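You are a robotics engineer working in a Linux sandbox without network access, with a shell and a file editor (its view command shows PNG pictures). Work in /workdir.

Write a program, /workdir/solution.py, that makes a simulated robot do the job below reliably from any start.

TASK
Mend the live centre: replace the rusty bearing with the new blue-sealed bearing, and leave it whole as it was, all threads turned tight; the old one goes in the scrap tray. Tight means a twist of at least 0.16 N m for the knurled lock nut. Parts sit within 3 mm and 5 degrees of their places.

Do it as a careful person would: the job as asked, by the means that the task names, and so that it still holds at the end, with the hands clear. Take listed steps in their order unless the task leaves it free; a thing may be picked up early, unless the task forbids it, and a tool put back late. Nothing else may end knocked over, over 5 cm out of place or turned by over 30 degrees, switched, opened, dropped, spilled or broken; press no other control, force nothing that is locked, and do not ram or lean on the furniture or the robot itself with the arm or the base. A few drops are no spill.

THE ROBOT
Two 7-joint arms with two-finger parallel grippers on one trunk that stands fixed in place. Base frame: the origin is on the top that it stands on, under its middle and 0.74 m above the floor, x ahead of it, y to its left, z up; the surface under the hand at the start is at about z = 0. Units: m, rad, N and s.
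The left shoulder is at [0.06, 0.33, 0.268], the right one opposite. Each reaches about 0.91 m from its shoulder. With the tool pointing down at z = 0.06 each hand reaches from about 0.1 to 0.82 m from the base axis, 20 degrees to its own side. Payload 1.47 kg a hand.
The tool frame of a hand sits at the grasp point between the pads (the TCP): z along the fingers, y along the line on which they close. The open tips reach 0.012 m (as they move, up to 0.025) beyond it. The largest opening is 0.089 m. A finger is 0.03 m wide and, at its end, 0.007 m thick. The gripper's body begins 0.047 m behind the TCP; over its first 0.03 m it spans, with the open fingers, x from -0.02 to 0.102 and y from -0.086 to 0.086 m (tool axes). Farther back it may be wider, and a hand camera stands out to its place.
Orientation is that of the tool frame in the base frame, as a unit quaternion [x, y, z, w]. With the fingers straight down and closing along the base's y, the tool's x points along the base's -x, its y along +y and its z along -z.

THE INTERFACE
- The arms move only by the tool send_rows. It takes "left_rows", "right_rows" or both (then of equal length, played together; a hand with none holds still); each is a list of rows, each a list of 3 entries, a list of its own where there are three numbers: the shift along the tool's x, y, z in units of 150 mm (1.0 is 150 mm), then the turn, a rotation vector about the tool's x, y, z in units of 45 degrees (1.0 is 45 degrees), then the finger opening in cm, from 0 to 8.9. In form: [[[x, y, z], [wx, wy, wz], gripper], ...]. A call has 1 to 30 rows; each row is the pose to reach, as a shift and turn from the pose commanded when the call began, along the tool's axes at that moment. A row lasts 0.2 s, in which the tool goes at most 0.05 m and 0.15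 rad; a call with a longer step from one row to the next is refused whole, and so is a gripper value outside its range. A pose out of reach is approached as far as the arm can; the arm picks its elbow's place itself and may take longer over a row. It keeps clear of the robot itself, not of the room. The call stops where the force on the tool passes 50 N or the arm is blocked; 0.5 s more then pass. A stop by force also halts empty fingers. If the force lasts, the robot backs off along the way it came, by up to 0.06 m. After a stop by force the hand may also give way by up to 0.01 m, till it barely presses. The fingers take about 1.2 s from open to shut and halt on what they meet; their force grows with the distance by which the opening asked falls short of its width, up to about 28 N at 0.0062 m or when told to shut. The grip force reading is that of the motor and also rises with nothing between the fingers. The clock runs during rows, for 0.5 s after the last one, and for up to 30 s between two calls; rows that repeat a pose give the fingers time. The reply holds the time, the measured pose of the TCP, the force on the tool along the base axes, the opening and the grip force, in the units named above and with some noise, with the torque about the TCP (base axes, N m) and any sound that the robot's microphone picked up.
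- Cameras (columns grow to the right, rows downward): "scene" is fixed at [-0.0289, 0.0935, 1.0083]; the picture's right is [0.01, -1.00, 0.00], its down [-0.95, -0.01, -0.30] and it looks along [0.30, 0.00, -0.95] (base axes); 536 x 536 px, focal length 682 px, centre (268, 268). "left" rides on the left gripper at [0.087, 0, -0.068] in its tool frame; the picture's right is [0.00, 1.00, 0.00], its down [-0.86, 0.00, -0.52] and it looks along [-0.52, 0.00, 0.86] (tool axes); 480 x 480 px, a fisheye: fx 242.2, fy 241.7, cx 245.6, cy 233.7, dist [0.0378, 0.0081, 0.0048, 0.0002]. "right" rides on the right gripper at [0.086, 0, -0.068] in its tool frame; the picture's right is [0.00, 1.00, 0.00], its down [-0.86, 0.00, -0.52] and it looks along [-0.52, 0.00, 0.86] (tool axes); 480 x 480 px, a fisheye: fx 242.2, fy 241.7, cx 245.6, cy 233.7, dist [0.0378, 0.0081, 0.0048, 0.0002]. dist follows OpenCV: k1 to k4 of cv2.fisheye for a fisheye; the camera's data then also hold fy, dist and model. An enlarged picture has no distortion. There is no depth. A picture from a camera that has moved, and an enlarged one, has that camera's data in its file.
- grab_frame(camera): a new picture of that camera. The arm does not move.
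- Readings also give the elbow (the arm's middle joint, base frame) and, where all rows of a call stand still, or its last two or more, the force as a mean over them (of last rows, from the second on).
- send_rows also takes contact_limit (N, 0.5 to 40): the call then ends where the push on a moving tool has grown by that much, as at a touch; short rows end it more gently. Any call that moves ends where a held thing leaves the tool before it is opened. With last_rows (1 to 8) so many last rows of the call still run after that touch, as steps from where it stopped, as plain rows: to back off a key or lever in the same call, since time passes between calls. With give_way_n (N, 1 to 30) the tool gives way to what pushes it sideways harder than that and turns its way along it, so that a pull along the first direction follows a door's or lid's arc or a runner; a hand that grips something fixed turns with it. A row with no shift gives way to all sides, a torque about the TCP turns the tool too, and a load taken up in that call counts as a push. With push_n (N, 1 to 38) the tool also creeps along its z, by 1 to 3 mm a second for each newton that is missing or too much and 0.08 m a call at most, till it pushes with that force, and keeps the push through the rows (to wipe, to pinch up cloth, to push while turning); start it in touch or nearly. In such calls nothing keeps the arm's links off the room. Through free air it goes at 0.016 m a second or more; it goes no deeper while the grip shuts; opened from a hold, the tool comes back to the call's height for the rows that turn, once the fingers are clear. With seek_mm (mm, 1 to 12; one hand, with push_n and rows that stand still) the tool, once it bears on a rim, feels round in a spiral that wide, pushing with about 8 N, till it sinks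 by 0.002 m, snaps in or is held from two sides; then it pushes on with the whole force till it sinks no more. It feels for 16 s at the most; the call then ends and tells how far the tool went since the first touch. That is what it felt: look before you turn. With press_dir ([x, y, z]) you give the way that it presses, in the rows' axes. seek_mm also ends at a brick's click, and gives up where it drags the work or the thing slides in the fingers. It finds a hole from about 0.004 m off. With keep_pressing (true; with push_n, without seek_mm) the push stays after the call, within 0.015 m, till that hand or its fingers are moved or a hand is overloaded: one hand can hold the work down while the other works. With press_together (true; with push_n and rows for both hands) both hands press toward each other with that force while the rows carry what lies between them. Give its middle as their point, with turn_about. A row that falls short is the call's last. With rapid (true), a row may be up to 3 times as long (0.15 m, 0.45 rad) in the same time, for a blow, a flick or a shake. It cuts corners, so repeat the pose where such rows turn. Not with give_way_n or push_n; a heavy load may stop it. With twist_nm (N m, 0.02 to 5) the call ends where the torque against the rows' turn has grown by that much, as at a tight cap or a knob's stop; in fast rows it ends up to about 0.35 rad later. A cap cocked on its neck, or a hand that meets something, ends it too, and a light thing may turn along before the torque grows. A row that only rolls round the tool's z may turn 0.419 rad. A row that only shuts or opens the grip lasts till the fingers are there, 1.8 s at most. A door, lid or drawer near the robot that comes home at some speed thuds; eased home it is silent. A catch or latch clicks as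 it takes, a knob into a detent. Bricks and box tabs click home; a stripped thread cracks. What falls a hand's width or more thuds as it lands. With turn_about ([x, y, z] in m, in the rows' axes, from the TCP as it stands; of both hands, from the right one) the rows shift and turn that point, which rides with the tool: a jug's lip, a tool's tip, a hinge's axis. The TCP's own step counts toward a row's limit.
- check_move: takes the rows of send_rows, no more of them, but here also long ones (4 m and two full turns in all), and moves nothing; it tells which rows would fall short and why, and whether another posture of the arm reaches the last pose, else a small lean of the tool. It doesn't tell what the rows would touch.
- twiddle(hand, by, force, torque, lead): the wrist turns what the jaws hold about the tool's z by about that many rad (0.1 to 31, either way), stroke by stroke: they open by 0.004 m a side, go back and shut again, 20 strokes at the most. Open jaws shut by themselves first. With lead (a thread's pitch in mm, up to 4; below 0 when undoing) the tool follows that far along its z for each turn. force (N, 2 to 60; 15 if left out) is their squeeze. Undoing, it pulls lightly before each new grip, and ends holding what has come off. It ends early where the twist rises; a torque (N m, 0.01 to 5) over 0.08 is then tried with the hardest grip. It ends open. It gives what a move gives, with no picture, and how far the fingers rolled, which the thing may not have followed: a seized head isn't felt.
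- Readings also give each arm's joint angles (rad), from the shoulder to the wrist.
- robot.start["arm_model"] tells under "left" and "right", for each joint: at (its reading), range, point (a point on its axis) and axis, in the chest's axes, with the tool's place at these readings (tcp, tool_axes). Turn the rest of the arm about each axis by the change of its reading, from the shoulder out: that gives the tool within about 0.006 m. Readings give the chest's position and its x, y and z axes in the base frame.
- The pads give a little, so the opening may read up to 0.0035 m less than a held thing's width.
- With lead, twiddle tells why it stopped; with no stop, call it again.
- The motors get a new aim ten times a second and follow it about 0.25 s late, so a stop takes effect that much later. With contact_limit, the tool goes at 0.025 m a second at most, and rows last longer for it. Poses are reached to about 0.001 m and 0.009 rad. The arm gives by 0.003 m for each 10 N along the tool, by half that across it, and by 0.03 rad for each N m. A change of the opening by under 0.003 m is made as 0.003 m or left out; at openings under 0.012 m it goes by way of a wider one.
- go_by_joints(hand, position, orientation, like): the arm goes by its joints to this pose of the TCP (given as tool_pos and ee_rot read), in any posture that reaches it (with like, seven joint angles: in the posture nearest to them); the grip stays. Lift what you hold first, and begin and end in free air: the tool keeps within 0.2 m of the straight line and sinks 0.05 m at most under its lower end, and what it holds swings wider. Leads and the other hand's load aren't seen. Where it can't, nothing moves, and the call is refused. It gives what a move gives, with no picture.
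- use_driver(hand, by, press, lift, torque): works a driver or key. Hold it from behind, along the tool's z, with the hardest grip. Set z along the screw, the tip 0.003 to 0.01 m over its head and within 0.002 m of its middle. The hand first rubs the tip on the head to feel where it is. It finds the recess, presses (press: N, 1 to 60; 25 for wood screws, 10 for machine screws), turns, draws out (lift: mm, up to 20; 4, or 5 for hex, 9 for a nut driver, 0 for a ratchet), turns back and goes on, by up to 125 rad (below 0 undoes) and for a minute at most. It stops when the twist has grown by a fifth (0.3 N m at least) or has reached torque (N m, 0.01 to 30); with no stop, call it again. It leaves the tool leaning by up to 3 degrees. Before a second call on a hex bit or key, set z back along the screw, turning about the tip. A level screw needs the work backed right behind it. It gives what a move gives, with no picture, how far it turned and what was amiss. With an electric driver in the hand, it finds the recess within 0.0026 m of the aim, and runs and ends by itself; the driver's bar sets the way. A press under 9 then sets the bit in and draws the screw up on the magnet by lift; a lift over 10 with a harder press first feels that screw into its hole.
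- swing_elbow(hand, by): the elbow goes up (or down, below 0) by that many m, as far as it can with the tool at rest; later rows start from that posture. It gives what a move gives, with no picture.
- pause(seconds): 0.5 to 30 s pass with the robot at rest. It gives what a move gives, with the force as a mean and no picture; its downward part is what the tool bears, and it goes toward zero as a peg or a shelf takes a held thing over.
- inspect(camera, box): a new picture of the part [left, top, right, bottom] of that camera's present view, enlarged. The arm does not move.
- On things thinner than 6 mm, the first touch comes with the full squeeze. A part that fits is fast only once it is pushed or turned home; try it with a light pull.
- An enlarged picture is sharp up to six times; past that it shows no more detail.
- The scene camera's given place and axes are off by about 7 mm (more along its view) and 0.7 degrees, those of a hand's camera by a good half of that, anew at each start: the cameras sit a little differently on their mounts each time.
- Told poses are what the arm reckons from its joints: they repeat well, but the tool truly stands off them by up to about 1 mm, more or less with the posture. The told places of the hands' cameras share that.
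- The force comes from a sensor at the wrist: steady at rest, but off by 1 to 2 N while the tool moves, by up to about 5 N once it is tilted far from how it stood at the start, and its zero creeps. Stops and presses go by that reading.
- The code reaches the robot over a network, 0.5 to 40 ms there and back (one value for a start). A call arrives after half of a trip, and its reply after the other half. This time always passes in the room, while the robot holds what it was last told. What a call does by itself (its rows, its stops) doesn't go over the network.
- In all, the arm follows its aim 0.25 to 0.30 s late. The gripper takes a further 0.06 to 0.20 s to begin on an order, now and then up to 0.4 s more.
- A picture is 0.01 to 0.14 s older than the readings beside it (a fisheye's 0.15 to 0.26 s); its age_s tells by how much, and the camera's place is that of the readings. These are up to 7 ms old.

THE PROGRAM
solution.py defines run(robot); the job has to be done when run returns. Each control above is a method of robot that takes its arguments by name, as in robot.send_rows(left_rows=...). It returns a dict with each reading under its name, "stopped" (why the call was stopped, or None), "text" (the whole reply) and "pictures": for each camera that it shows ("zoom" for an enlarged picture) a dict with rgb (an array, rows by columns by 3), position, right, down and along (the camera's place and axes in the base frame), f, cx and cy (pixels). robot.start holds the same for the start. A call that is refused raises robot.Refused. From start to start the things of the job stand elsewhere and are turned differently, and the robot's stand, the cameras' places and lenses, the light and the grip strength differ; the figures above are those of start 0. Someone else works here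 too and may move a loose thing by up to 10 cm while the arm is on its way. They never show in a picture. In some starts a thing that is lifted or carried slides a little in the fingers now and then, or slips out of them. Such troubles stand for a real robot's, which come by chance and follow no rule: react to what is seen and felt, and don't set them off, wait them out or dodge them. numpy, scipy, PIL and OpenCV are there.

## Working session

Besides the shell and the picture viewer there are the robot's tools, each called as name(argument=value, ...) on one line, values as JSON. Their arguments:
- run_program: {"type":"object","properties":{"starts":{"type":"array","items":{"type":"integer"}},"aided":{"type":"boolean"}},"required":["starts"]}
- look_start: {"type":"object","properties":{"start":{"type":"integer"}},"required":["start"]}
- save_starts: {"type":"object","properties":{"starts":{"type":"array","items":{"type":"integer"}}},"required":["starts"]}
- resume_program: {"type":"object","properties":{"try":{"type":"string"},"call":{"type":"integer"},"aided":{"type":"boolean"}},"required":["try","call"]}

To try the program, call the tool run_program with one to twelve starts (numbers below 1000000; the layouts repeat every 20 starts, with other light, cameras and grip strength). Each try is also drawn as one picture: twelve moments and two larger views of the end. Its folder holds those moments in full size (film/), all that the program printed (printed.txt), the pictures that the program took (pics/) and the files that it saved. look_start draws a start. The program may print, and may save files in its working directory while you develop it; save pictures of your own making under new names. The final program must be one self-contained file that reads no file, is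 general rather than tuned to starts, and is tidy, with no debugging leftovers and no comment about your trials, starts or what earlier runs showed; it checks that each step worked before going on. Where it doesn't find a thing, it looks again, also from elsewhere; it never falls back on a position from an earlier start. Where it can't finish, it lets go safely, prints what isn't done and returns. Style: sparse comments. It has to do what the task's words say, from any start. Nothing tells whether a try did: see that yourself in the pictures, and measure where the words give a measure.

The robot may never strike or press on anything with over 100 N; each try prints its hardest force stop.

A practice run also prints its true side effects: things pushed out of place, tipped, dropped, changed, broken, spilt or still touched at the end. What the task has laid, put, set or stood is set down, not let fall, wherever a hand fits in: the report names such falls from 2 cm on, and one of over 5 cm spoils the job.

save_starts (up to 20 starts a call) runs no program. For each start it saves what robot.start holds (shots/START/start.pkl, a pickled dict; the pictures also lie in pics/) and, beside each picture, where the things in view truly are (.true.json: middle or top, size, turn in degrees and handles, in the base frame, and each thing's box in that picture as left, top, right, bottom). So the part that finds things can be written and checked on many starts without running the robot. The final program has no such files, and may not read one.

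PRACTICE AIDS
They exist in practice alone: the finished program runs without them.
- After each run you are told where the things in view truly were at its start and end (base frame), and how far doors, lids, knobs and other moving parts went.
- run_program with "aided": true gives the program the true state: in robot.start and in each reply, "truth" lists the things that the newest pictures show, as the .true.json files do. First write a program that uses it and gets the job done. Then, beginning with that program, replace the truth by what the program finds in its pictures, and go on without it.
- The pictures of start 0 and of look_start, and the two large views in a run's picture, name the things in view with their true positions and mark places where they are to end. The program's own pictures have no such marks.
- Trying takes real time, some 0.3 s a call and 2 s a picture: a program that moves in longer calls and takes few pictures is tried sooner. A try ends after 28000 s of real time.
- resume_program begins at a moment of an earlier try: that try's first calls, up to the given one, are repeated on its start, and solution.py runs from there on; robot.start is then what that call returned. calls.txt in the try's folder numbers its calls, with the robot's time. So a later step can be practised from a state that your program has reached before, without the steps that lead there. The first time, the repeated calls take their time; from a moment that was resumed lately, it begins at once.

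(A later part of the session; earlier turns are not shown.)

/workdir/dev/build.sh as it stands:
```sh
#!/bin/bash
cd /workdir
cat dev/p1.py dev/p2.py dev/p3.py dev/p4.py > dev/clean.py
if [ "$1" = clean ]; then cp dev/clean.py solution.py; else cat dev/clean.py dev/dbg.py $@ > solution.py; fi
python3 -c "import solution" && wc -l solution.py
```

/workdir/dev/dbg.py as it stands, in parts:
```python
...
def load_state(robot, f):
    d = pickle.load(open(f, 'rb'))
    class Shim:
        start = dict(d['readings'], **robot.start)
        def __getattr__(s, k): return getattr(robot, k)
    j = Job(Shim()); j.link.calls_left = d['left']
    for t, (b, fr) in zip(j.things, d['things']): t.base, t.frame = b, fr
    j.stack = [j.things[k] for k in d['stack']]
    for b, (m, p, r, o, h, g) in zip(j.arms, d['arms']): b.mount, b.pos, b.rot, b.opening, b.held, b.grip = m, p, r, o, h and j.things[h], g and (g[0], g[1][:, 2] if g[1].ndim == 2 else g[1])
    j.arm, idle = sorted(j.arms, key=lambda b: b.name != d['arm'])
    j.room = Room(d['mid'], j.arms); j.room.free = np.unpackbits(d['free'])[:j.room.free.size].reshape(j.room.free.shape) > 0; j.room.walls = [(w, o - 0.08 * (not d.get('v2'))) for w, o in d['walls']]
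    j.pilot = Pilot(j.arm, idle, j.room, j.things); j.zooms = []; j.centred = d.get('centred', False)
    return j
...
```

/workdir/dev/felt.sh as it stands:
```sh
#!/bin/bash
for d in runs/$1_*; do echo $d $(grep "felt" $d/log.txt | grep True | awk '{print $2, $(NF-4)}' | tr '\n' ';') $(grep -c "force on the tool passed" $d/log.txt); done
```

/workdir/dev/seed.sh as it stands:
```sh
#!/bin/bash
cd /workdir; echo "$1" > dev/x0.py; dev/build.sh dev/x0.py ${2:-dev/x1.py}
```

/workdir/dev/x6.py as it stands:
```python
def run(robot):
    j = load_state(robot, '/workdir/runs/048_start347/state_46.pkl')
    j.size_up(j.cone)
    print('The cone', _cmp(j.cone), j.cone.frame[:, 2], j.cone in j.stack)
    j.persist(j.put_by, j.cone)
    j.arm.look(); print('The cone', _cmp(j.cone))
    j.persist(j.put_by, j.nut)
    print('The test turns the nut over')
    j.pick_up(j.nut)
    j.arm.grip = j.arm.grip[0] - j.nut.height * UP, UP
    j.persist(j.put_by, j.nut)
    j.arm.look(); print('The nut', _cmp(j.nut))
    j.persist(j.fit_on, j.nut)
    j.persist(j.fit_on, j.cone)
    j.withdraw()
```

```bash
cd /workdir; sed -n '/>> put_by cone/,/>> put_by lock/p' runs/050_start347/log.txt | cut -c1-200 | head -40; sed -i "s/j.zooms = \[\];/j.zooms = []; j.fit_mount = lambda *a: 1;/" dev/dbg.py; dev/seed.sh "" dev/x6.py
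```

```text
>> put_by cone head t=77 #64
>> pick_up cone head t=77 #64
      #65 78.6 send1 p=[0.1808, 0.4586, 0.2901] yaw=-120 tilt=0.1 F=[0.1, 0.1, 0.0] Tz=0.000 w=0.0704  
      #66 80.8 go_b p=[0.1558, 0.5951, 0.2204] yaw=-57 tilt=40.2 F=[-0.6, 0.5, -1.5] Tz=0.020 w=0.0704  
   hover left [0.1559 0.5948 0.2205] strain 0.00 q [-1.475 -0.168 -0.075  2.29   0.367  1.62  -2.63 ]
      #68 87.4 send30 p=[0.1823, 0.5541, 0.1453] yaw=-57 tilt=40.3 F=[-1.0, 0.7, -1.5] Tz=0.050 w=0.0704 {'contact_limit': 5} 
      #69 91.0 send15 p=[0.1956, 0.5348, 0.1082] yaw=-57 tilt=40.3 F=[-0.9, 0.7, -1.8] Tz=0.040 w=0.0704 {'contact_limit': 5} 
      #70 92.6 send2 p=[0.1953, 0.5347, 0.1083] yaw=-57 tilt=40.2 F=[-4.8, 0.1, -1.2] Tz=-0.060 w=0.0517  
      #71 94.9 send9 p=[0.1552, 0.5945, 0.2205] yaw=-56 tilt=40.2 F=[-0.9, 0.2, -7.4] Tz=0.060 w=0.0517  
>> park cone head t=95 #71
      #72 97.9 go_b p=[0.0942, 0.6638, 0.1629] yaw=-67 tilt=2.0 F=[0.2, 0.1, -6.1] Tz=0.000 w=0.0517  
   hover left [0.094  0.6639 0.1629] strain 0.00 q [-1.492 -0.347  0.016  2.58   0.024  0.941 -2.669]
   PEEK  cone head true-expected (tool axes, mm) [ 0.6  0.1 -0.5] tilt 3 z [0.112, 0.203] @98
      #75 102.4 send18 p=[0.095, 0.6612, 0.0761] yaw=-67 tilt=2.0 F=[-0.1, 0.3, -6.1] Tz=0.010 w=0.0517 {'contact_limit': 10} 
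      #76 105.2 send12 p=[0.0954, 0.6605, 0.0506] yaw=-67 tilt=2.0 F=[0.1, 0.3, -6.3] Tz=0.000 w=0.0517 {'contact_limit': 4} stopped in row 11 (left hand): the force on the tool changed
      #77 106.6 send2 p=[0.0954, 0.6607, 0.0508] yaw=-67 tilt=2.0 F=[0.2, 0.2, -0.1] Tz=0.000 w=0.0664  
      #78 108.8 send8 p=[0.0942, 0.6638, 0.1623] yaw=-67 tilt=1.7 F=[0.5, 0.4, 0.1] Tz=0.000 w=0.0664  
The cone est [0.095  0.6615 0.    ] true [0.096, 0.661, 0.044] tilt 0 z [0.0, 0.089] @109 err [-1.   0.5  0.5]
>> put_by lock nut t=109 #79
1561 solution.py
```

resume_program(try="runs/048_start347", call=46, aided=true)

```text
start 347: the program ran to its end; ended at 670 s after 316 calls; force stops 0; side effects: none; picture: runs/051_start347/film.png
truly, at the start (base frame, m): blue-sealed bearing middle [0.038, 0.796, 0.006], turned -71.0 degrees; cone head middle [0.21, 0.51, 0.076], turned -90.0 degrees; centre scrap top [0.21, 0.21, 0.004], turned -90.0 degrees; blue valve middle [0.22, 0.04, 0.038], turned -90.0 degrees; red valve middle [0.22, -0.02, 0.038], turned -90.0 degrees; yellow valve middle [0.22, -0.08, 0.038], turned -90.0 degrees; valve block middle [0.22, -0.02, 0.008], turned -90.0 degrees; leaflet middle [0.489, -0.18, 0.133], turned -90.0 degrees; scrap tray middle [0.21, 0.21, 0.014], turned -90.0 degrees
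truly, at the end (base frame, m): brass spacer middle [0.21, 0.509, 0.057], turned -92.0 degrees; red-sealed bearing middle [0.21, 0.51, 0.072], turned -91.0 degrees; cone head middle [0.21, 0.51, 0.076], turned -104.0 degrees; knurled lock nut middle [0.21, 0.51, 0.084], turned 134.0 degrees; rusty bearing middle [0.21, 0.51, 0.042], turned -93.0 degrees; centre scrap top [0.21, 0.21, 0.004], turned -90.0 degrees; leaflet middle [0.444, 0.559, 0.133], turned -98.0 degrees; scrap tray middle [0.21, 0.21, 0.014], turned -90.0 degrees; leaflet middle [0.489, -0.18, 0.133], turned -90.0 degrees
The cone est [0.2133 0.5084 0.0683] true [0.196, 0.532, 0.104] tilt 41 z [0.047, 0.161] @77 err [ 1.8 -0.  -1.3] [-0.3482  0.5301  0.7732] False
The cone est [0.095  0.6615 0.    ] true [0.096, 0.661, 0.044] tilt 0 z [0.0, 0.089] @110 err [-1.   0.5  0.5]
The test turns the nut over
The nut est [0.1774 0.7578 0.    ] true [0.177, 0.757, 0.007] tilt 180 z [0.0, 0.013] @338 err [ 0.4  0.8 -0.5]
Trying again: the lock nut has slipped out.
The lock nut has taken 0.39 N m.
```

```bash
cd /workdir; dev/build.sh
```

```text
1545 solution.py
```

run_program(starts=[361,364,365,367,368,372,373,374,378,362,366,379])

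```text
start 361: the program ran to its end; ended at 629 s after 335 calls; force stops 0; side effects: none; picture: runs/052_start361/film.png
truly, at the start (base frame, m): blue-sealed bearing middle [0.122, 0.196, 0.006], turned -32.0 degrees; cone head middle [0.26, 0.16, 0.076], turned -90.0 degrees; centre scrap top [0.26, -0.14, 0.004], turned -90.0 degrees; leaflet middle [0.501, 0.111, 0.133], turned -85.0 degrees; scrap tray middle [0.26, -0.14, 0.014], turned -90.0 degrees
truly, at the end (base frame, m): blue-sealed bearing middle [0.26, 0.16, 0.042], turned -169.0 degrees; cone head middle [0.26, 0.16, 0.076], turned 91.0 degrees; rusty bearing middle [0.26, -0.14, 0.01], turned -90.0 degrees; centre scrap top [0.26, -0.14, 0.004], turned -90.0 degrees; leaflet middle [0.501, 0.111, 0.133], turned -85.0 degrees; scrap tray middle [0.26, -0.14, 0.014], turned -90.0 degrees
The lock nut has taken 0.33 N m.
The live centre is mended.

start 364: the program ran to its end; ended at 842 s after 442 calls; force stops 0; side effects: none; picture: runs/052_start364/film.png
truly, at the start (base frame, m): blue-sealed bearing middle [0.187, 0.207, 0.006], turned 82.0 degrees; cone head middle [0.26, 0.16, 0.076], turned -90.0 degrees; centre scrap top [0.26, -0.14, 0.004], turned -90.0 degrees; leaflet middle [0.547, 0.143, 0.133], turned -83.0 degrees; scrap tray middle [0.26, -0.14, 0.014], turned -90.0 degrees; blue valve middle [0.27, -0.31, 0.038], turned -90.0 degrees
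truly, at the end (base frame, m): blue-sealed bearing middle [0.26, 0.16, 0.042], turned 59.0 degrees; brass spacer middle [0.26, 0.16, 0.057], turned -68.0 degrees; red-sealed bearing middle [0.26, 0.16, 0.072], turned -68.0 degrees; cone head middle [0.26, 0.16, 0.076], turned -114.0 degrees; knurled lock nut middle [0.26, 0.16, 0.084], turned -26.0 degrees; rusty bearing middle [0.265, -0.14, 0.01], turned -111.0 degrees; centre scrap top [0.26, -0.139, 0.004], turned -90.0 degrees; leaflet middle [0.547, 0.143, 0.133], turned -83.0 degrees; scrap tray middle [0.26, -0.139, 0.014], turned -90.0 degrees
The lock nut has taken 0.46 N m.
Trying again: the fingers have not closed on the cone head as they should.
Trying again: the cone head has slipped out.
The live centre is mended.

start 365: the program ran to its end; ended at 633 s after 346 calls; force stops 0; side effects: none; picture: runs/052_start365/film.png
truly, at the start (base frame, m): blue-sealed bearing middle [0.102, 0.205, 0.006], turned 125.0 degrees; cone head middle [0.21, 0.01, 0.076], turned -90.0 degrees; centre scrap top [0.21, -0.29, 0.004], turned -90.0 degrees; leaflet middle [0.508, 0.06, 0.133], turned -85.0 degrees; scrap tray middle [0.21, -0.29, 0.014], turned -90.0 degrees; blue valve middle [0.22, -0.46, 0.038], turned -90.0 degrees
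truly, at the end (base frame, m): blue-sealed bearing middle [0.21, 0.01, 0.042], turned -168.0 degrees; cone head middle [0.21, 0.009, 0.076], turned -157.0 degrees; rusty bearing middle [0.229, -0.289, 0.01], turned 157.0 degrees; centre scrap top [0.21, -0.29, 0.004], turned -90.0 degrees; leaflet middle [0.508, 0.06, 0.133], turned -85.0 degrees; scrap tray middle [0.21, -0.29, 0.014], turned -90.0 degrees
The lock nut has taken 0.42 N m.
The live centre is mended.

start 367: the program ran to its end; ended at 676 s after 397 calls; force stops 0; side effects: none; picture: runs/052_start367/film.png
truly, at the start (base frame, m): blue-sealed bearing middle [0.038, 0.796, 0.006], turned -71.0 degrees; cone head middle [0.21, 0.51, 0.076], turned -90.0 degrees; centre scrap top [0.21, 0.21, 0.004], turned -90.0 degrees; blue valve middle [0.22, 0.04, 0.038], turned -90.0 degrees; red valve middle [0.22, -0.02, 0.038], turned -90.0 degrees; leaflet middle [0.489, -0.18, 0.133], turned -90.0 degrees; yellow valve middle [0.22, -0.08, 0.038], turned -90.0 degrees; valve block middle [0.22, -0.02, 0.008], turned -90.0 degrees; scrap tray middle [0.21, 0.21, 0.014], turned -90.0 degrees
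truly, at the end (base frame, m): blue-sealed bearing middle [0.21, 0.51, 0.042], turned -71.0 degrees; brass spacer middle [0.21, 0.51, 0.057], turned -137.0 degrees; red-sealed bearing middle [0.21, 0.51, 0.072], turned -100.0 degrees; cone head middle [0.21, 0.511, 0.076], turned -112.0 degrees; knurled lock nut middle [0.21, 0.51, 0.084], turned -18.0 degrees; rusty bearing middle [0.211, 0.211, 0.01], turned 110.0 degrees; centre scrap top [0.21, 0.21, 0.004], turned -90.0 degrees; leaflet middle [0.443, 0.559, 0.133], turned -98.0 degrees; scrap tray middle [0.21, 0.21, 0.014], turned -90.0 degrees
Trying again: the fingers have not closed on the red bearing as they should.
The lock nut has taken 0.34 N m.
The live centre is mended.

start 368: the program ran to its end; ended at 835 s after 516 calls; force stops 0; side effects: none; picture: runs/052_start368/film.png
truly, at the start (base frame, m): blue-sealed bearing middle [0.163, 0.048, 0.006], turned -150.0 degrees; cone head middle [0.21, -0.09, 0.076], turned -90.0 degrees; centre scrap top [0.21, -0.39, 0.004], turned -90.0 degrees; leaflet middle [0.475, -0.079, 0.133], turned -106.0 degrees; blue valve middle [0.22, -0.56, 0.038], turned -90.0 degrees; red valve middle [0.22, -0.62, 0.038], turned -90.0 degrees; yellow valve middle [0.22, -0.68, 0.038], turned -90.0 degrees; valve block middle [0.22, -0.62, 0.008], turned -90.0 degrees; scrap tray middle [0.21, -0.39, 0.014], turned -90.0 degrees; leaflet middle [0.489, -0.78, 0.133], turned -90.0 degrees
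truly, at the end (base frame, m): blue-sealed bearing middle [0.21, -0.09, 0.042], turned -161.0 degrees; cone head middle [0.211, -0.09, 0.076], turned -112.0 degrees; rusty bearing middle [0.21, -0.391, 0.01], turned -46.0 degrees; centre scrap top [0.21, -0.391, 0.004], turned -90.0 degrees; leaflet middle [0.475, -0.079, 0.133], turned -106.0 degrees; scrap tray middle [0.21, -0.391, 0.014], turned -90.0 degrees
Trying again: the spacer has slipped out.
Trying again: the fingers have not closed on the blue bearing as they should.
Trying again: the spacer has slipped out.
Trying again: the spacer has slipped out.
The lock nut has taken 0.40 N m.
The live centre is mended.

start 372: the program ran to its end; ended at 591 s after 328 calls; force stops 0; side effects: none; picture: runs/052_start372/film.png
truly, at the start (base frame, m): blue-sealed bearing middle [0.186, 0.07, 0.006], turned 159.0 degrees; cone head middle [0.21, -0.09, 0.076], turned -90.0 degrees; centre scrap top [0.21, -0.39, 0.004], turned -90.0 degrees; leaflet middle [0.474, -0.064, 0.133], turned -106.0 degrees; blue valve middle [0.22, -0.56, 0.038], turned -90.0 degrees; scrap tray middle [0.21, -0.39, 0.014], turned -90.0 degrees; red valve middle [0.22, -0.62, 0.038], turned -90.0 degrees; valve block middle [0.22, -0.62, 0.008], turned -90.0 degrees; leaflet middle [0.489, -0.78, 0.133], turned -90.0 degrees; yellow valve middle [0.22, -0.68, 0.038], turned -90.0 degrees
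truly, at the end (base frame, m): blue-sealed bearing middle [0.21, -0.09, 0.042], turned 136.0 degrees; cone head middle [0.21, -0.09, 0.076], turned -158.0 degrees; rusty bearing middle [0.211, -0.391, 0.01], turned -135.0 degrees; centre scrap top [0.21, -0.391, 0.004], turned -90.0 degrees; leaflet middle [0.474, -0.064, 0.133], turned -106.0 degrees; scrap tray middle [0.21, -0.391, 0.014], turned -90.0 degrees
The lock nut has taken 0.33 N m.
The live centre is mended.

start 373: the program ran to its end; ended at 582 s after 329 calls; force stops 0; side effects: none; picture: runs/052_start373/film.png
truly, at the start (base frame, m): blue-sealed bearing middle [0.335, 0.047, 0.006], turned -162.0 degrees; cone head middle [0.26, 0.16, 0.076], turned -90.0 degrees; centre scrap top [0.26, -0.14, 0.004], turned -90.0 degrees; leaflet middle [0.554, 0.171, 0.133], turned -99.0 degrees
truly, at the end (base frame, m): blue-sealed bearing middle [0.26, 0.16, 0.042], turned -140.0 degrees; brass spacer middle [0.26, 0.16, 0.057], turned -157.0 degrees; red-sealed bearing middle [0.26, 0.16, 0.072], turned -89.0 degrees; cone head middle [0.26, 0.161, 0.076], turned -180.0 degrees; knurled lock nut middle [0.26, 0.16, 0.084], turned -10.0 degrees; rusty bearing middle [0.259, -0.14, 0.01], turned -112.0 degrees; centre scrap top [0.26, -0.14, 0.004], turned -90.0 degrees; leaflet middle [0.554, 0.171, 0.133], turned -99.0 degrees; scrap tray middle [0.26, -0.14, 0.014], turned -90.0 degrees
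The lock nut has taken 0.41 N m.
The live centre is mended.

start 374: the program ran to its end; ended at 623 s after 340 calls; force stops 0; side effects: none; picture: runs/052_start374/film.png
truly, at the start (base frame, m): blue-sealed bearing middle [0.044, 0.141, 0.006], turned 24.0 degrees; cone head middle [0.141, -0.057, 0.076], turned -45.0 degrees; centre scrap top [0.354, -0.269, 0.004], turned -45.0 degrees; blue valve middle [0.481, -0.382, 0.038], turned -45.0 degrees; red valve middle [0.523, -0.424, 0.038], turned -45.0 degrees; yellow valve middle [0.566, -0.466, 0.038], turned -45.0 degrees; leaflet middle [0.355, 0.022, 0.133], turned -35.0 degrees; valve block middle [0.523, -0.424, 0.008], turned -45.0 degrees; scrap tray middle [0.354, -0.269, 0.014], turned -45.0 degrees; leaflet middle [0.827, -0.347, 0.133], turned -45.0 degrees
truly, at the end (base frame, m): cone head middle [0.141, -0.056, 0.076], turned -136.0 degrees; rusty bearing middle [0.353, -0.269, 0.01], turned -180.0 degrees; centre scrap top [0.354, -0.269, 0.004], turned -45.0 degrees; leaflet middle [0.355, 0.022, 0.133], turned -35.0 degrees; scrap tray middle [0.354, -0.269, 0.014], turned -45.0 degrees
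The lock nut has taken 0.39 N m.
The live centre is mended.

start 378: the program ran to its end; ended at 688 s after 409 calls; force stops 0; side effects: none; picture: runs/052_start378/film.png
truly, at the start (base frame, m): blue-sealed bearing middle [0.23, 0.402, 0.006], turned 118.0 degrees; cone head middle [0.26, 0.16, 0.076], turned -90.0 degrees; centre scrap top [0.26, -0.14, 0.004], turned -90.0 degrees; leaflet middle [0.516, 0.045, 0.133], turned -89.0 degrees; scrap tray middle [0.26, -0.14, 0.014], turned -90.0 degrees
truly, at the end (base frame, m): blue-sealed bearing middle [0.26, 0.16, 0.042], turned 143.0 degrees; brass spacer middle [0.26, 0.16, 0.057], turned -68.0 degrees; red-sealed bearing middle [0.26, 0.16, 0.072], turned -97.0 degrees; cone head middle [0.261, 0.16, 0.076], turned -159.0 degrees; knurled lock nut middle [0.26, 0.16, 0.084], turned -17.0 degrees; rusty bearing middle [0.259, -0.141, 0.01], turned -163.0 degrees; centre scrap top [0.26, -0.141, 0.004], turned -90.0 degrees; leaflet middle [0.516, 0.045, 0.133], turned -89.0 degrees; scrap tray middle [0.26, -0.141, 0.014], turned -90.0 degrees; leaflet middle [0.539, -0.53, 0.133], turned -90.0 degrees
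Trying again: the blue bearing has slipped out.
The lock nut has taken 0.37 N m.
The live centre is mended.

start 362: the program ran to its end; ended at 730 s after 445 calls; force stops 0; side effects: none; picture: runs/052_start362/film.png
truly, at the start (base frame, m): blue-sealed bearing middle [0.15, 0.621, 0.006], turned 136.0 degrees; cone head middle [0.21, 0.51, 0.076], turned -90.0 degrees; centre scrap top [0.21, 0.21, 0.004], turned -90.0 degrees; blue valve middle [0.22, 0.04, 0.038], turned -90.0 degrees; red valve middle [0.22, -0.02, 0.038], turned -90.0 degrees; yellow valve middle [0.22, -0.08, 0.038], turned -90.0 degrees; valve block middle [0.22, -0.02, 0.008], turned -90.0 degrees; leaflet middle [0.489, -0.18, 0.133], turned -90.0 degrees; scrap tray middle [0.21, 0.21, 0.014], turned -90.0 degrees
truly, at the end (base frame, m): blue-sealed bearing middle [0.21, 0.51, 0.042], turned 90.0 degrees; brass spacer middle [0.21, 0.51, 0.057], turned -120.0 degrees; red-sealed bearing middle [0.21, 0.51, 0.072], turned -111.0 degrees; cone head middle [0.21, 0.51, 0.076], turned -136.0 degrees; knurled lock nut middle [0.21, 0.51, 0.084], turned 31.0 degrees; rusty bearing middle [0.212, 0.21, 0.01], turned -96.0 degrees; centre scrap top [0.21, 0.21, 0.004], turned -90.0 degrees; leaflet middle [0.414, 0.388, 0.133], turned -100.0 degrees; scrap tray middle [0.21, 0.21, 0.014], turned -90.0 degrees; leaflet middle [0.489, -0.18, 0.133], turned -90.0 degrees
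Trying again: the red bearing has slipped out.
Trying again: the red bearing has slipped out.
The lock nut has taken 0.37 N m.
The live centre is mended.

start 366: the program ran to its end; ended at 636 s after 373 calls; force stops 0; side effects: none; picture: runs/052_start366/film.png
truly, at the start (base frame, m): blue-sealed bearing middle [0.3, 0.215, 0.006], turned 130.0 degrees; cone head middle [0.21, 0.01, 0.076], turned -90.0 degrees; centre scrap top [0.21, -0.29, 0.004], turned -90.0 degrees; leaflet middle [0.532, 0.034, 0.133], turned -97.0 degrees; scrap tray middle [0.21, -0.29, 0.014], turned -90.0 degrees
truly, at the end (base frame, m): blue-sealed bearing middle [0.21, 0.01, 0.042], turned 117.0 degrees; brass spacer middle [0.21, 0.01, 0.057], turned -113.0 degrees; red-sealed bearing middle [0.21, 0.01, 0.072], turned -90.0 degrees; cone head middle [0.21, 0.009, 0.076], turned -90.0 degrees; knurled lock nut middle [0.21, 0.01, 0.084], turned -25.0 degrees; rusty bearing middle [0.208, -0.287, 0.01], turned 44.0 degrees; centre scrap top [0.208, -0.284, 0.004], turned -90.0 degrees; leaflet middle [0.532, 0.034, 0.133], turned -97.0 degrees; scrap tray middle [0.208, -0.284, 0.014], turned -90.0 degrees
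Trying again: the fingers met something on the way to the blue bearing.
The lock nut has taken 0.43 N m.
The live centre is mended.

start 379: the program ran to its end; ended at 613 s after 328 calls; force stops 0; side effects: none; picture: runs/052_start379/film.png
truly, at the start (base frame, m): blue-sealed bearing middle [0.201, 0.749, 0.006], turned 92.0 degrees; cone head middle [0.21, 0.51, 0.076], turned -90.0 degrees; centre scrap top [0.21, 0.21, 0.004], turned -90.0 degrees; blue valve middle [0.22, 0.04, 0.038], turned -90.0 degrees; leaflet middle [0.489, -0.18, 0.133], turned -90.0 degrees; red valve middle [0.22, -0.02, 0.038], turned -90.0 degrees; yellow valve middle [0.22, -0.08, 0.038], turned -90.0 degrees; valve block middle [0.22, -0.02, 0.008], turned -90.0 degrees; scrap tray middle [0.21, 0.21, 0.014], turned -90.0 degrees
truly, at the end (base frame, m): blue-sealed bearing middle [0.21, 0.51, 0.042], turned -179.0 degrees; brass spacer middle [0.21, 0.51, 0.057], turned -136.0 degrees; red-sealed bearing middle [0.21, 0.51, 0.072], turned -158.0 degrees; cone head middle [0.21, 0.51, 0.076], turned -113.0 degrees; knurled lock nut middle [0.21, 0.51, 0.084], turned 126.0 degrees; rusty bearing middle [0.214, 0.207, 0.01], turned 67.0 degrees; centre scrap top [0.21, 0.209, 0.004], turned -90.0 degrees; leaflet middle [0.401, 0.532, 0.133], turned -100.0 degrees; scrap tray middle [0.21, 0.209, 0.014], turned -90.0 degrees; leaflet middle [0.489, -0.18, 0.133], turned -90.0 degrees
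The lock nut has taken 0.37 N m.
The live centre is mended.
```

```bash
cd /workdir; dev/felt.sh 052; sed -n '/>> scrap/,/>> fit_on blue/p' runs/052_start365/log.txt | cut -c1-220; echo;  sed -n '/>> scrap/,/>> fit_on spacer/p' runs/052_start366/log.txt | cut -c1-220 | head -70
```

```text
runs/052_start361 blue 0.3;spacer 0.3;red 0.3;lock 0.7;cone -0.3; 0
runs/052_start362 blue 0.2;spacer 0.1;red -0.0;lock 0.4;cone -0.2; 0
runs/052_start364 blue 0.2;spacer 0.2;red 0.2;lock 0.4;cone -0.1; 0
runs/052_start365 blue -0.0;spacer 0.4;red 0.1;lock 0.7;cone 0.3; 0
runs/052_start366 blue -0.9;spacer -0.5;red -0.7;lock -0.2;cone -1.6; 0
runs/052_start367 blue 0.5;spacer 0.3;red 0.1;lock 0.6;cone 0.4; 0
runs/052_start368 blue 0.2;spacer 0.2;red -0.0;lock 0.5;cone -0.4; 0
runs/052_start372 blue 0.2;spacer 0.0;red -0.0;lock 0.5;cone 0.1; 0
runs/052_start373 blue -0.0;spacer 0.1;red 0.1;lock 0.4;cone -0.6; 0
runs/052_start374 blue 0.1;spacer 0.1;red -0.1;lock 0.5;cone -0.1; 0
runs/052_start378 blue 0.1;spacer 0.3;red 0.2;lock 0.4;cone 0.3; 0
runs/052_start379 blue 0.1;spacer 0.3;red 0.1;lock 0.6;cone 0.6; 0
>> scrap rusty bearing t=245 #127
>> pull_off rusty bearing t=245 #127
      #128 246.1 send1 p=[0.3444, -0.165, 0.1405] yaw=90 tilt=0.2 F=[0.3, 0.0, 0.4] Tz=-0.010 w=0.0580  
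      #129 248.5 go_b p=[0.211, 0.0096, 0.137] yaw=112 tilt=0.2 F=[0.3, 0.0, 0.3] Tz=-0.010 w=0.0580  
   hover right [0.2106 0.0098 0.1373] strain 0.00 q [ 1.122 -0.194  0.028  2.532  0.014  0.801 -0.824]
      #131 250.8 send5 p=[0.2104, 0.0098, 0.1149] yaw=112 tilt=0.2 F=[0.3, 0.3, 0.3] Tz=-0.010 w=0.0580 {'contact_limit': 10} 
      #132 254.9 send18 p=[0.2106, 0.0096, 0.0615] yaw=112 tilt=0.2 F=[0.3, 0.0, 0.4] Tz=0.000 w=0.0580 {'contact_limit': 5} 
      #133 256.9 send2 p=[0.2106, 0.0095, 0.0615] yaw=112 tilt=0.2 F=[0.5, 0.1, 0.5] Tz=0.000 w=0.0418  
      #134 260.6 send16 p=[0.2106, 0.01, 0.1374] yaw=112 tilt=0.2 F=[0.1, -0.3, -0.5] Tz=-0.010 w=0.0418  
      #135 262.8 go_b p=[0.2518, -0.2724, 0.1463] yaw=-1 tilt=17.2 F=[0.3, -0.1, -0.4] Tz=-0.020 w=0.0418  
   hover right [ 0.2514 -0.2721  0.1464] strain 0.43 q [ 0.305 -0.607 -0.01   2.793 -0.009  1.257  0.302]
   score scrap tray ['0.90', '0.52', '0.49', '0.45']
   score scrap tray ['0.95', '0.64', '0.60', '0.40']
   share 0.42
   confirm scrap tray True 
      #139 264.1 go_b p=[0.2655, -0.2804, 0.1466] yaw=-1 tilt=17.2 F=[0.3, 0.0, -0.3] Tz=0.000 w=0.0418  
   hover right [ 0.2651 -0.2803  0.1464] strain 0.00 q [ 0.227 -0.559  0.009  2.759  0.005  1.241  0.236]
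      #141 268.5 send19 p=[0.2404, -0.2866, 0.0598] yaw=-1 tilt=17.2 F=[0.2, 0.1, -0.3] Tz=0.000 w=0.0418 {'contact_limit': 10} 
      #142 271.2 send12 p=[0.2329, -0.288, 0.0334] yaw=-1 tilt=17.2 F=[0.3, -0.1, -0.4] Tz=-0.010 w=0.0418 {'contact_limit': 4} stopped in row 11 (right hand): the force on the tool change
      #143 272.6 send2 p=[0.2327, -0.2882, 0.0344] yaw=-1 tilt=17.2 F=[0.2, -0.1, 0.5] Tz=-0.010 w=0.0561  
      #144 274.7 send8 p=[0.2629, -0.2808, 0.1376] yaw=-1 tilt=17.2 F=[0.2, 0.1, 0.4] Tz=0.000 w=0.0561  
   score scrap tray ['0.90', '0.59', '0.52', '0.47']
   score scrap tray ['0.90', '0.61', '0.56']
   share 0.91
   confirm scrap tray True 
>> fit_on blue bearing t=275 #146

>> scrap rusty bearing t=233 #122
>> pull_off rusty bearing t=233 #122
      #123 233.9 send1 p=[0.2599, 0.1305, 0.1408] yaw=-90 tilt=0.3 F=[0.3, 0.2, 0.0] Tz=-0.010 w=0.0580  
      #124 236.0 go_b p=[0.2104, 0.0112, 0.1376] yaw=-112 tilt=0.0 F=[0.1, 0.0, 0.1] Tz=-0.010 w=0.0580  
   hover left [0.2099 0.0107 0.1373] strain 0.00 q [ 1.101 -0.262  0.03   2.594  0.009  0.808 -0.84 ]
      #126 238.3 send5 p=[0.2099, 0.0104, 0.1149] yaw=-112 tilt=0.1 F=[0.2, 0.0, -0.1] Tz=-0.010 w=0.0580 {'contact_limit': 10} 
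      #127 242.4 send18 p=[0.2099, 0.0109, 0.0615] yaw=-112 tilt=0.2 F=[0.1, 0.3, -0.1] Tz=0.000 w=0.0580 {'contact_limit': 5} 
      #128 244.5 send2 p=[0.2099, 0.011, 0.0615] yaw=-112 tilt=0.2 F=[0.2, 0.2, 0.1] Tz=0.000 w=0.0418  
      #129 248.2 send16 p=[0.2099, 0.0106, 0.1379] yaw=-112 tilt=0.0 F=[0.2, 0.4, -1.2] Tz=0.000 w=0.0418  
      #130 252.0 go_b p=[0.1981, -0.2335, 0.1486] yaw=22 tilt=25.9 F=[0.3, 0.3, -1.1] Tz=-0.040 w=0.0418  
   hover left [ 0.1977 -0.2328  0.1479] strain 0.00 q [ 1.37   0.23  -0.038  2.183  0.014  0.276  1.716]
   score scrap tray ['0.90', '0.64', '0.56']
   score scrap tray ['0.90', '0.64', '0.56']
   share 0.84
   confirm scrap tray True 
      #134 253.2 send1 p=[0.1963, -0.2309, 0.1477] yaw=22 tilt=25.9 F=[0.5, 0.3, -0.7] Tz=-0.050 w=0.0418  
   hover left [ 0.1961 -0.2306  0.1479] strain 0.00 q [ 1.372  0.223 -0.038  2.196  0.012  0.271  1.719]
      #136 257.6 send19 p=[0.2051, -0.2673, 0.0608] yaw=22 tilt=25.9 F=[0.5, 0.3, -0.9] Tz=-0.050 w=0.0418 {'contact_limit': 10} 
      #137 260.4 send12 p=[0.2077, -0.2789, 0.0367] yaw=22 tilt=25.9 F=[0.6, 0.0, 0.3] Tz=-0.040 w=0.0418 {'contact_limit': 4} stopped in row 11 (left hand): the force on the tool changed
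      #138 261.7 send2 p=[0.2077, -0.2773, 0.0369] yaw=22 tilt=25.6 F=[0.8, 0.8, 2.3] Tz=-0.050 w=0.0564  
      #139 263.9 send8 p=[0.1973, -0.2353, 0.1365] yaw=22 tilt=25.7 F=[0.7, 0.2, -0.2] Tz=-0.060 w=0.0561  
   score scrap tray ['1.00', '0.64', '0.40']
   score scrap tray ['1.00', '0.64', '0.40', '0.38']
   share 0.88
   confirm scrap tray True 
>> fit_on blue bearing t=264 #141
>> pick_up blue bearing t=264 #141
      #142 265.5 send1 p=[0.1975, -0.2356, 0.1369] yaw=22 tilt=25.7 F=[0.5, 0.5, -0.2] Tz=-0.050 w=0.0601  
      #143 272.0 go_b p=[0.2996, 0.2167, 0.1375] yaw=180 tilt=0.2 F=[0.5, 0.0, 0.0] Tz=0.000 w=0.0601  
   hover left [0.2994 0.2166 0.1373] strain 0.00 q [ 0.466 -0.621 -0.028  2.864 -0.019  0.895 -2.69 ]
   score blue bearing ['1.00', '0.21']
   score blue bearing ['1.00', '0.21']
   share 0.52
   confirm blue bearing True 
      #147 273.7 send1 p=[0.2989, 0.2146, 0.1375] yaw=180 tilt=0.2 F=[0.3, 0.1, 0.0] Tz=-0.010 w=0.0601  
   hover left [0.2988 0.2152 0.1373] strain 0.00 q [ 0.471 -0.621 -0.023  2.864 -0.016  0.895 -2.683]
      #149 276.6 send12 p=[0.2984, 0.2149, 0.0784] yaw=180 tilt=0.2 F=[0.2, 0.3, 0.2] Tz=0.000 w=0.0601 {'contact_limit': 10} 
      #150 280.8 send18 p=[0.2989, 0.2148, 0.0323] yaw=180 tilt=0.3 F=[0.4, 0.5, 0.9] Tz=0.000 w=0.0601 {'contact_limit': 5} stopped in row 18 (left hand): the force on the tool changed
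Trying again: the fingers met something on the way to the blue bearing.
>> recover blue bearing t=281 #150
      #151 282.9 send8 p=[0.2985, 0.2148, 0.149] yaw=180 tilt=0.3 F=[0.3, 0.3, -0.4] Tz=0.000 w=0.0601  
      #152 284.2 send1 p=[0.2986, 0.2148, 0.1489] yaw=180 tilt=0.3 F=[0.3, 0.3, -0.2] Tz=-0.010 w=0.0239  
      #153 285.8 go_b p=[0.2092, 0.0102, 0.1496] yaw=135 tilt=0.5 F=[0.3, 0.3, 0.2] Tz=-0.010 w=0.0239  
   hover left [0.2099 0.0107 0.1495] strain 0.00 q [ 1.122 -0.281  0.016  2.571 -0.003  0.857 -2.789]
      #155 292.0 send28 p=[0.2096, 0.0109, 0.0674] yaw=135 tilt=0.0 F=[0.1, 0.5, -0.1] Tz=0.000 w=0.0239 {'contact_limit': 5} 
      #156 293.7 send6 p=[0.2101, 0.0106, 0.1494] yaw=135 tilt=0.1 F=[0.2, 0.5, 0.2] Tz=-0.010 w=0.0239  
   felt blue bearing False -5.6 mm over its seat
>> hunt blue bearing t=294 #156
      #157 296.2 go_b p=[0.2486, 0.1291, 0.3001] yaw=-120 tilt=0.1 F=[0.0, 0.1, -0.2] Tz=-0.010 w=0.0239  
      #160 298.4 go_b p=[0.3485, 0.1283, 0.2998] yaw=-60 tilt=0.3 F=[-0.4, 0.4, -0.3] Tz=0.000 w=0.0239  
      #163 300.4 go_b p=[0.3993, 0.2156, 0.3005] yaw=0 tilt=0.2 F=[0.0, 0.3, 0.1] Tz=0.000 w=0.0239  
      #166 302.6 go_b p=[0.3485, 0.3013, 0.2997] yaw=60 tilt=0.0 F=[0.4, 0.2, 0.3] Tz=-0.010 w=0.0239  
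      #169 305.1 go_b p=[0.2491, 0.3014, 0.3004] yaw=120 tilt=0.2 F=[0.1, 0.5, -0.1] Tz=-0.010 w=0.0239  
   search blue bearing 5 views 0.55 2.0s [('1.00', ([0.3128, 0.1612, 0.006 ]), ([0., 0., 1.])), ('0.38', ([ 0.2468, -0.0308,  0.02  ]), ([0., 0., 1.])), ('0.36', ([0.2448, 0.0692, 0.035 ]), ([-0.92,  0.38,  0.  ])), ('0.
   search blue bearing 5 views 0.18 0.2s [('1.00', ([0.3128, 0.1592, 0.006 ]), ([0., 0., 1.])), ('0.29', ([0.2508, 0.0652, 0.02  ]), ([0., 0., 1.])), ('0.24', ([0.3428, 0.1672, 0.021 ]), ([0., 1., 0.])), ('0.23', ([0.226
      #172 308.4 go_b p=[0.2763, 0.2223, 0.2198] yaw=120 tilt=0.5 F=[0.0, 0.1, 0.0] Tz=-0.010 w=0.0239  
      #175 310.9 go_b p=[0.3492, 0.2224, 0.2198] yaw=60 tilt=0.1 F=[-0.2, 0.4, 0.0] Tz=-0.010 w=0.0239  
      #178 312.4 go_b p=[0.3495, 0.2222, 0.2505] yaw=60 tilt=0.1 F=[0.2, 0.4, 0.0] Tz=-0.010 w=0.0239  
      #179 315.1 go_b p=[0.3495, 0.0957, 0.25] yaw=-60 tilt=0.3 F=[0.1, 0.6, 0.1] Tz=-0.010 w=0.0239  
      #180 315.9 go_b p=[0.3491, 0.0955, 0.2208] yaw=-60 tilt=0.3 F=[0.4, 0.5, 0.4] Tz=0.000 w=0.0239  
      #183 318.1 go_b p=[0.2757, 0.0956, 0.2205] yaw=-120 tilt=0.3 F=[0.3, 0.4, 0.1] Tz=0.000 w=0.0239  
      #186 320.6 go_b p=[0.2396, 0.1593, 0.2196] yaw=180 tilt=0.2 F=[0.2, 0.2, 0.4] Tz=-0.010 w=0.0239  
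   search blue bearing 5 views 0.021840329667841555 0.4s [('1.00', ([0.3132, 0.1601, 0.006 ]), ([0., 0., 1.]))]
   examine blue bearing True [0.3128 0.1592 0.006 ]  [0. 0. 1.]
>> fit_on blue bearing t=321 #188
>> pick_up blue bearing t=321 #188
      #189 322.6 send1 p=[0.2397, 0.159, 0.2197] yaw=-180 tilt=0.1 F=[0.2, 0.1, 0.4] Tz=-0.010 w=0.0601  
      #190 324.5 go_b p=[0.3135, 0.1598, 0.1375] yaw=-180 tilt=0.3 F=[0.2, 0.4, 0.0] Tz=-0.010 w=0.0601  
   hover left [0.3132 0.1601 0.1373] strain 0.00 q [ 0.607 -0.438 -0.019  2.74  -0.007  0.841 -2.545]
   score blue bearing ['1.00', '0.21']
```

View /workdir/runs/052_start365/film.png

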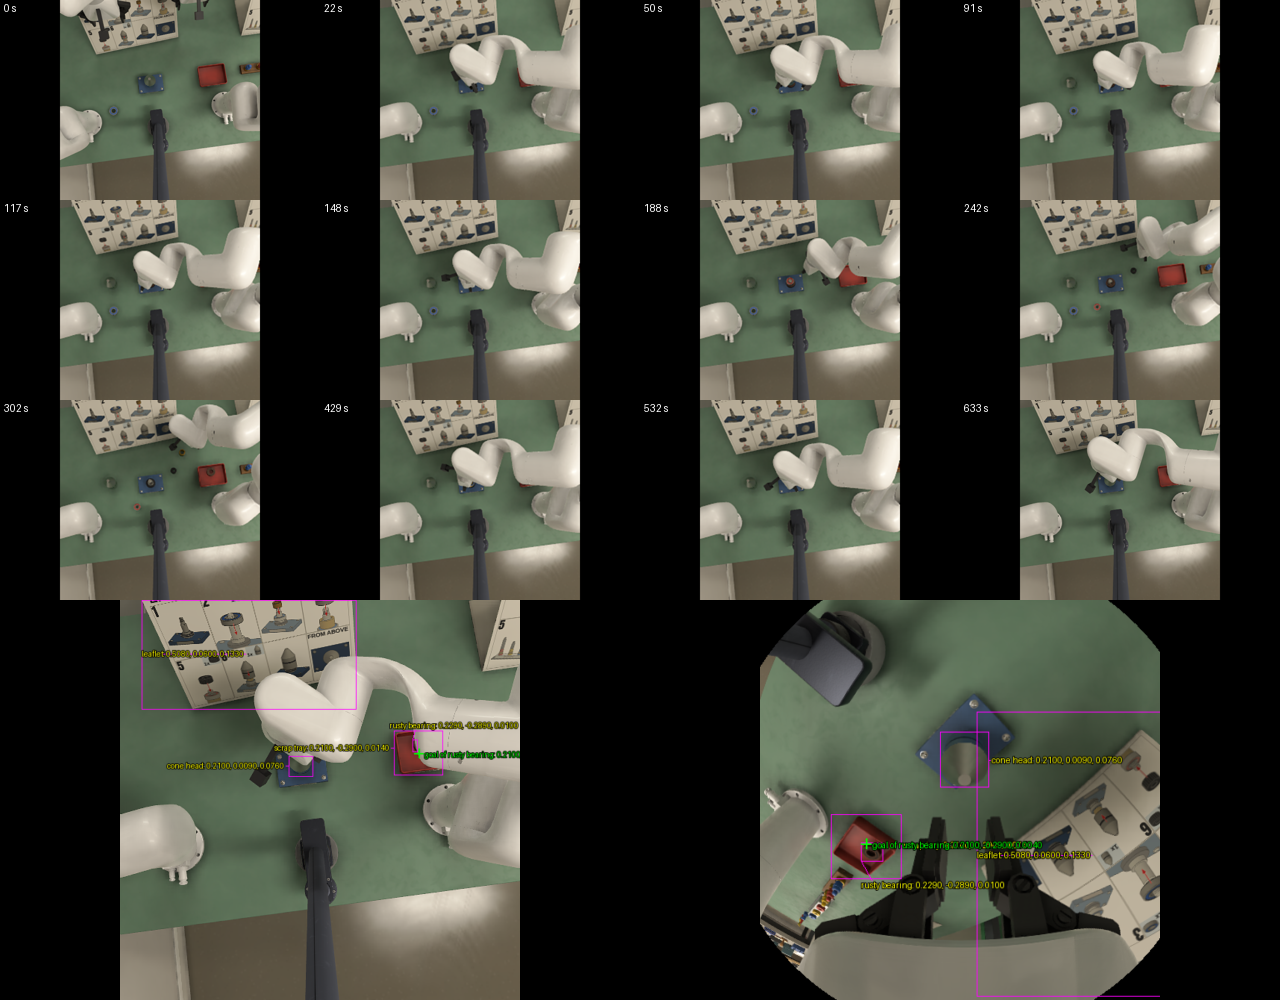

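```bash
cd /workdir; ls runs/052_start365/pics | grep png | tr '\n' ' '; grep -n "spot scrap\|share" runs/052_start365/log.txt | head; for d in runs/04[456]_* runs/052_*; do echo $d $(grep -B1 "confirm scrap tray" $d/log.txt | grep share | tr -d '\n'); done
```

```text
000_left.png 000_right.png 000_scene.png 008_right.png 009_zoom.png 011_right.png 012_zoom.png 015_right.png 016_zoom.png 018_right.png 019_zoom.png 022_right.png 023_zoom.png 025_right.png 026_zoom.png 029_right.png 030_zoom.png 032_right.png 033_zoom.png 036_right.png 037_zoom.png 168_right.png 169_zoom.png 177_right.png 178_zoom.png 182_right.png 183_zoom.png 203_right.png 204_zoom.png 233_right.png 234_zoom.png 260_right.png 261_zoom.png 285_right.png 286_zoom.png 369_right.png 370_zoom.png 2:   spot scrap tray True 
13:   spot scrap tray True 
20:   share 0.79
22:   spot scrap tray True 
94:   share 0.74
148:   share 0.42
158:   share 0.91
167:   share 0.56
191:   share 0.55
224:   share 0.98
runs/044_start300 share 0.95 share 1.00
runs/044_start301 share 0.60 share 0.95
runs/044_start302 share 0.78 share 0.98
runs/044_start304 share 0.78 share 0.80
runs/044_start305 share 0.99 share 1.00
runs/044_start306 share 0.48 share 0.45
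runs/044_start307 share 0.98 share 0.98
runs/044_start308 share 0.90 share 0.87
runs/044_start311 share 0.77 share 0.88
runs/044_start312 share 0.75 share 0.74
runs/044_start314 share 0.79 share 0.95
runs/044_start318 share 0.85 share 0.97
runs/045_start303 share 0.73 share 0.85
runs/045_start309 share 0.86 share 0.97
runs/045_start310 share 0.81 share 0.89
runs/045_start313 share 0.75 share 0.84
runs/045_start315 share 0.88 share 0.98
runs/045_start316 share 0.86 share 0.97
runs/045_start317 share 0.69 share 0.85
runs/045_start319 share 0.83 share 0.88
runs/045_start321 share 0.81 share 0.97
runs/045_start325 share 0.94 share 0.75
runs/045_start328 share 0.92 share 1.00
runs/045_start334 share 0.81 share 0.93
runs/046_start320 share 0.79 share 0.88
runs/046_start322 share 0.84 share 0.98
runs/046_start323 share 0.84 share 0.97
runs/046_start324 share 0.82 share 0.78
runs/046_start326 share 0.83 share 0.85
runs/046_start327 share 0.76 share 0.92
runs/046_start329 share 0.75 share 0.92
runs/046_start332 share 0.90 share 1.00
runs/046_start333 share 0.74 share 0.83
runs/046_start338 share 0.57 share 0.58
runs/046_start345 share 0.91 share 1.00
runs/046_start354 share 0.91 share 0.97
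runs/052_start361 share 0.73 share 0.89
runs/052_start362 share 0.87 share 1.00
runs/052_start364 share 0.98 share 0.98
runs/052_start365 share 0.42 share 0.91
runs/052_start366 share 0.84 share 0.88
runs/052_start367 share 0.75 share 0.73
runs/052_start368 share 0.92 share 0.91
runs/052_start372 share 0.89 share 0.94
runs/052_start373 share 0.73 share 0.76
runs/052_start374 share 0.86 share 0.96
runs/052_start378 share 0.87 share 0.98
runs/052_start379 share 0.82 share 0.84
```

```bash
cd /workdir; python -c "
import cv2,numpy as np
d='runs/052_start365/pics/'
ims=[cv2.resize(cv2.imread(d+f),(480,480)) for f in ('168_right.png','169_zoom.png','177_right.png','178_zoom.png')]
cv2.imwrite('dev/tmp_a.png',np.vstack([np.hstack(ims[:2]),np.hstack(ims[2:])]))"; cat runs/052_start365/pics/169_zoom.json
```

```text
{"position": [0.3536, -0.267, 0.1865], "right": [0.0133, -0.9959, 0.0894], "down": [-0.6754, 0.0571, 0.7353], "along": [-0.7374, -0.0701, -0.6719], "f": 379.7, "cx": 241.2, "cy": 320.7, "age_s": 0.191}
```

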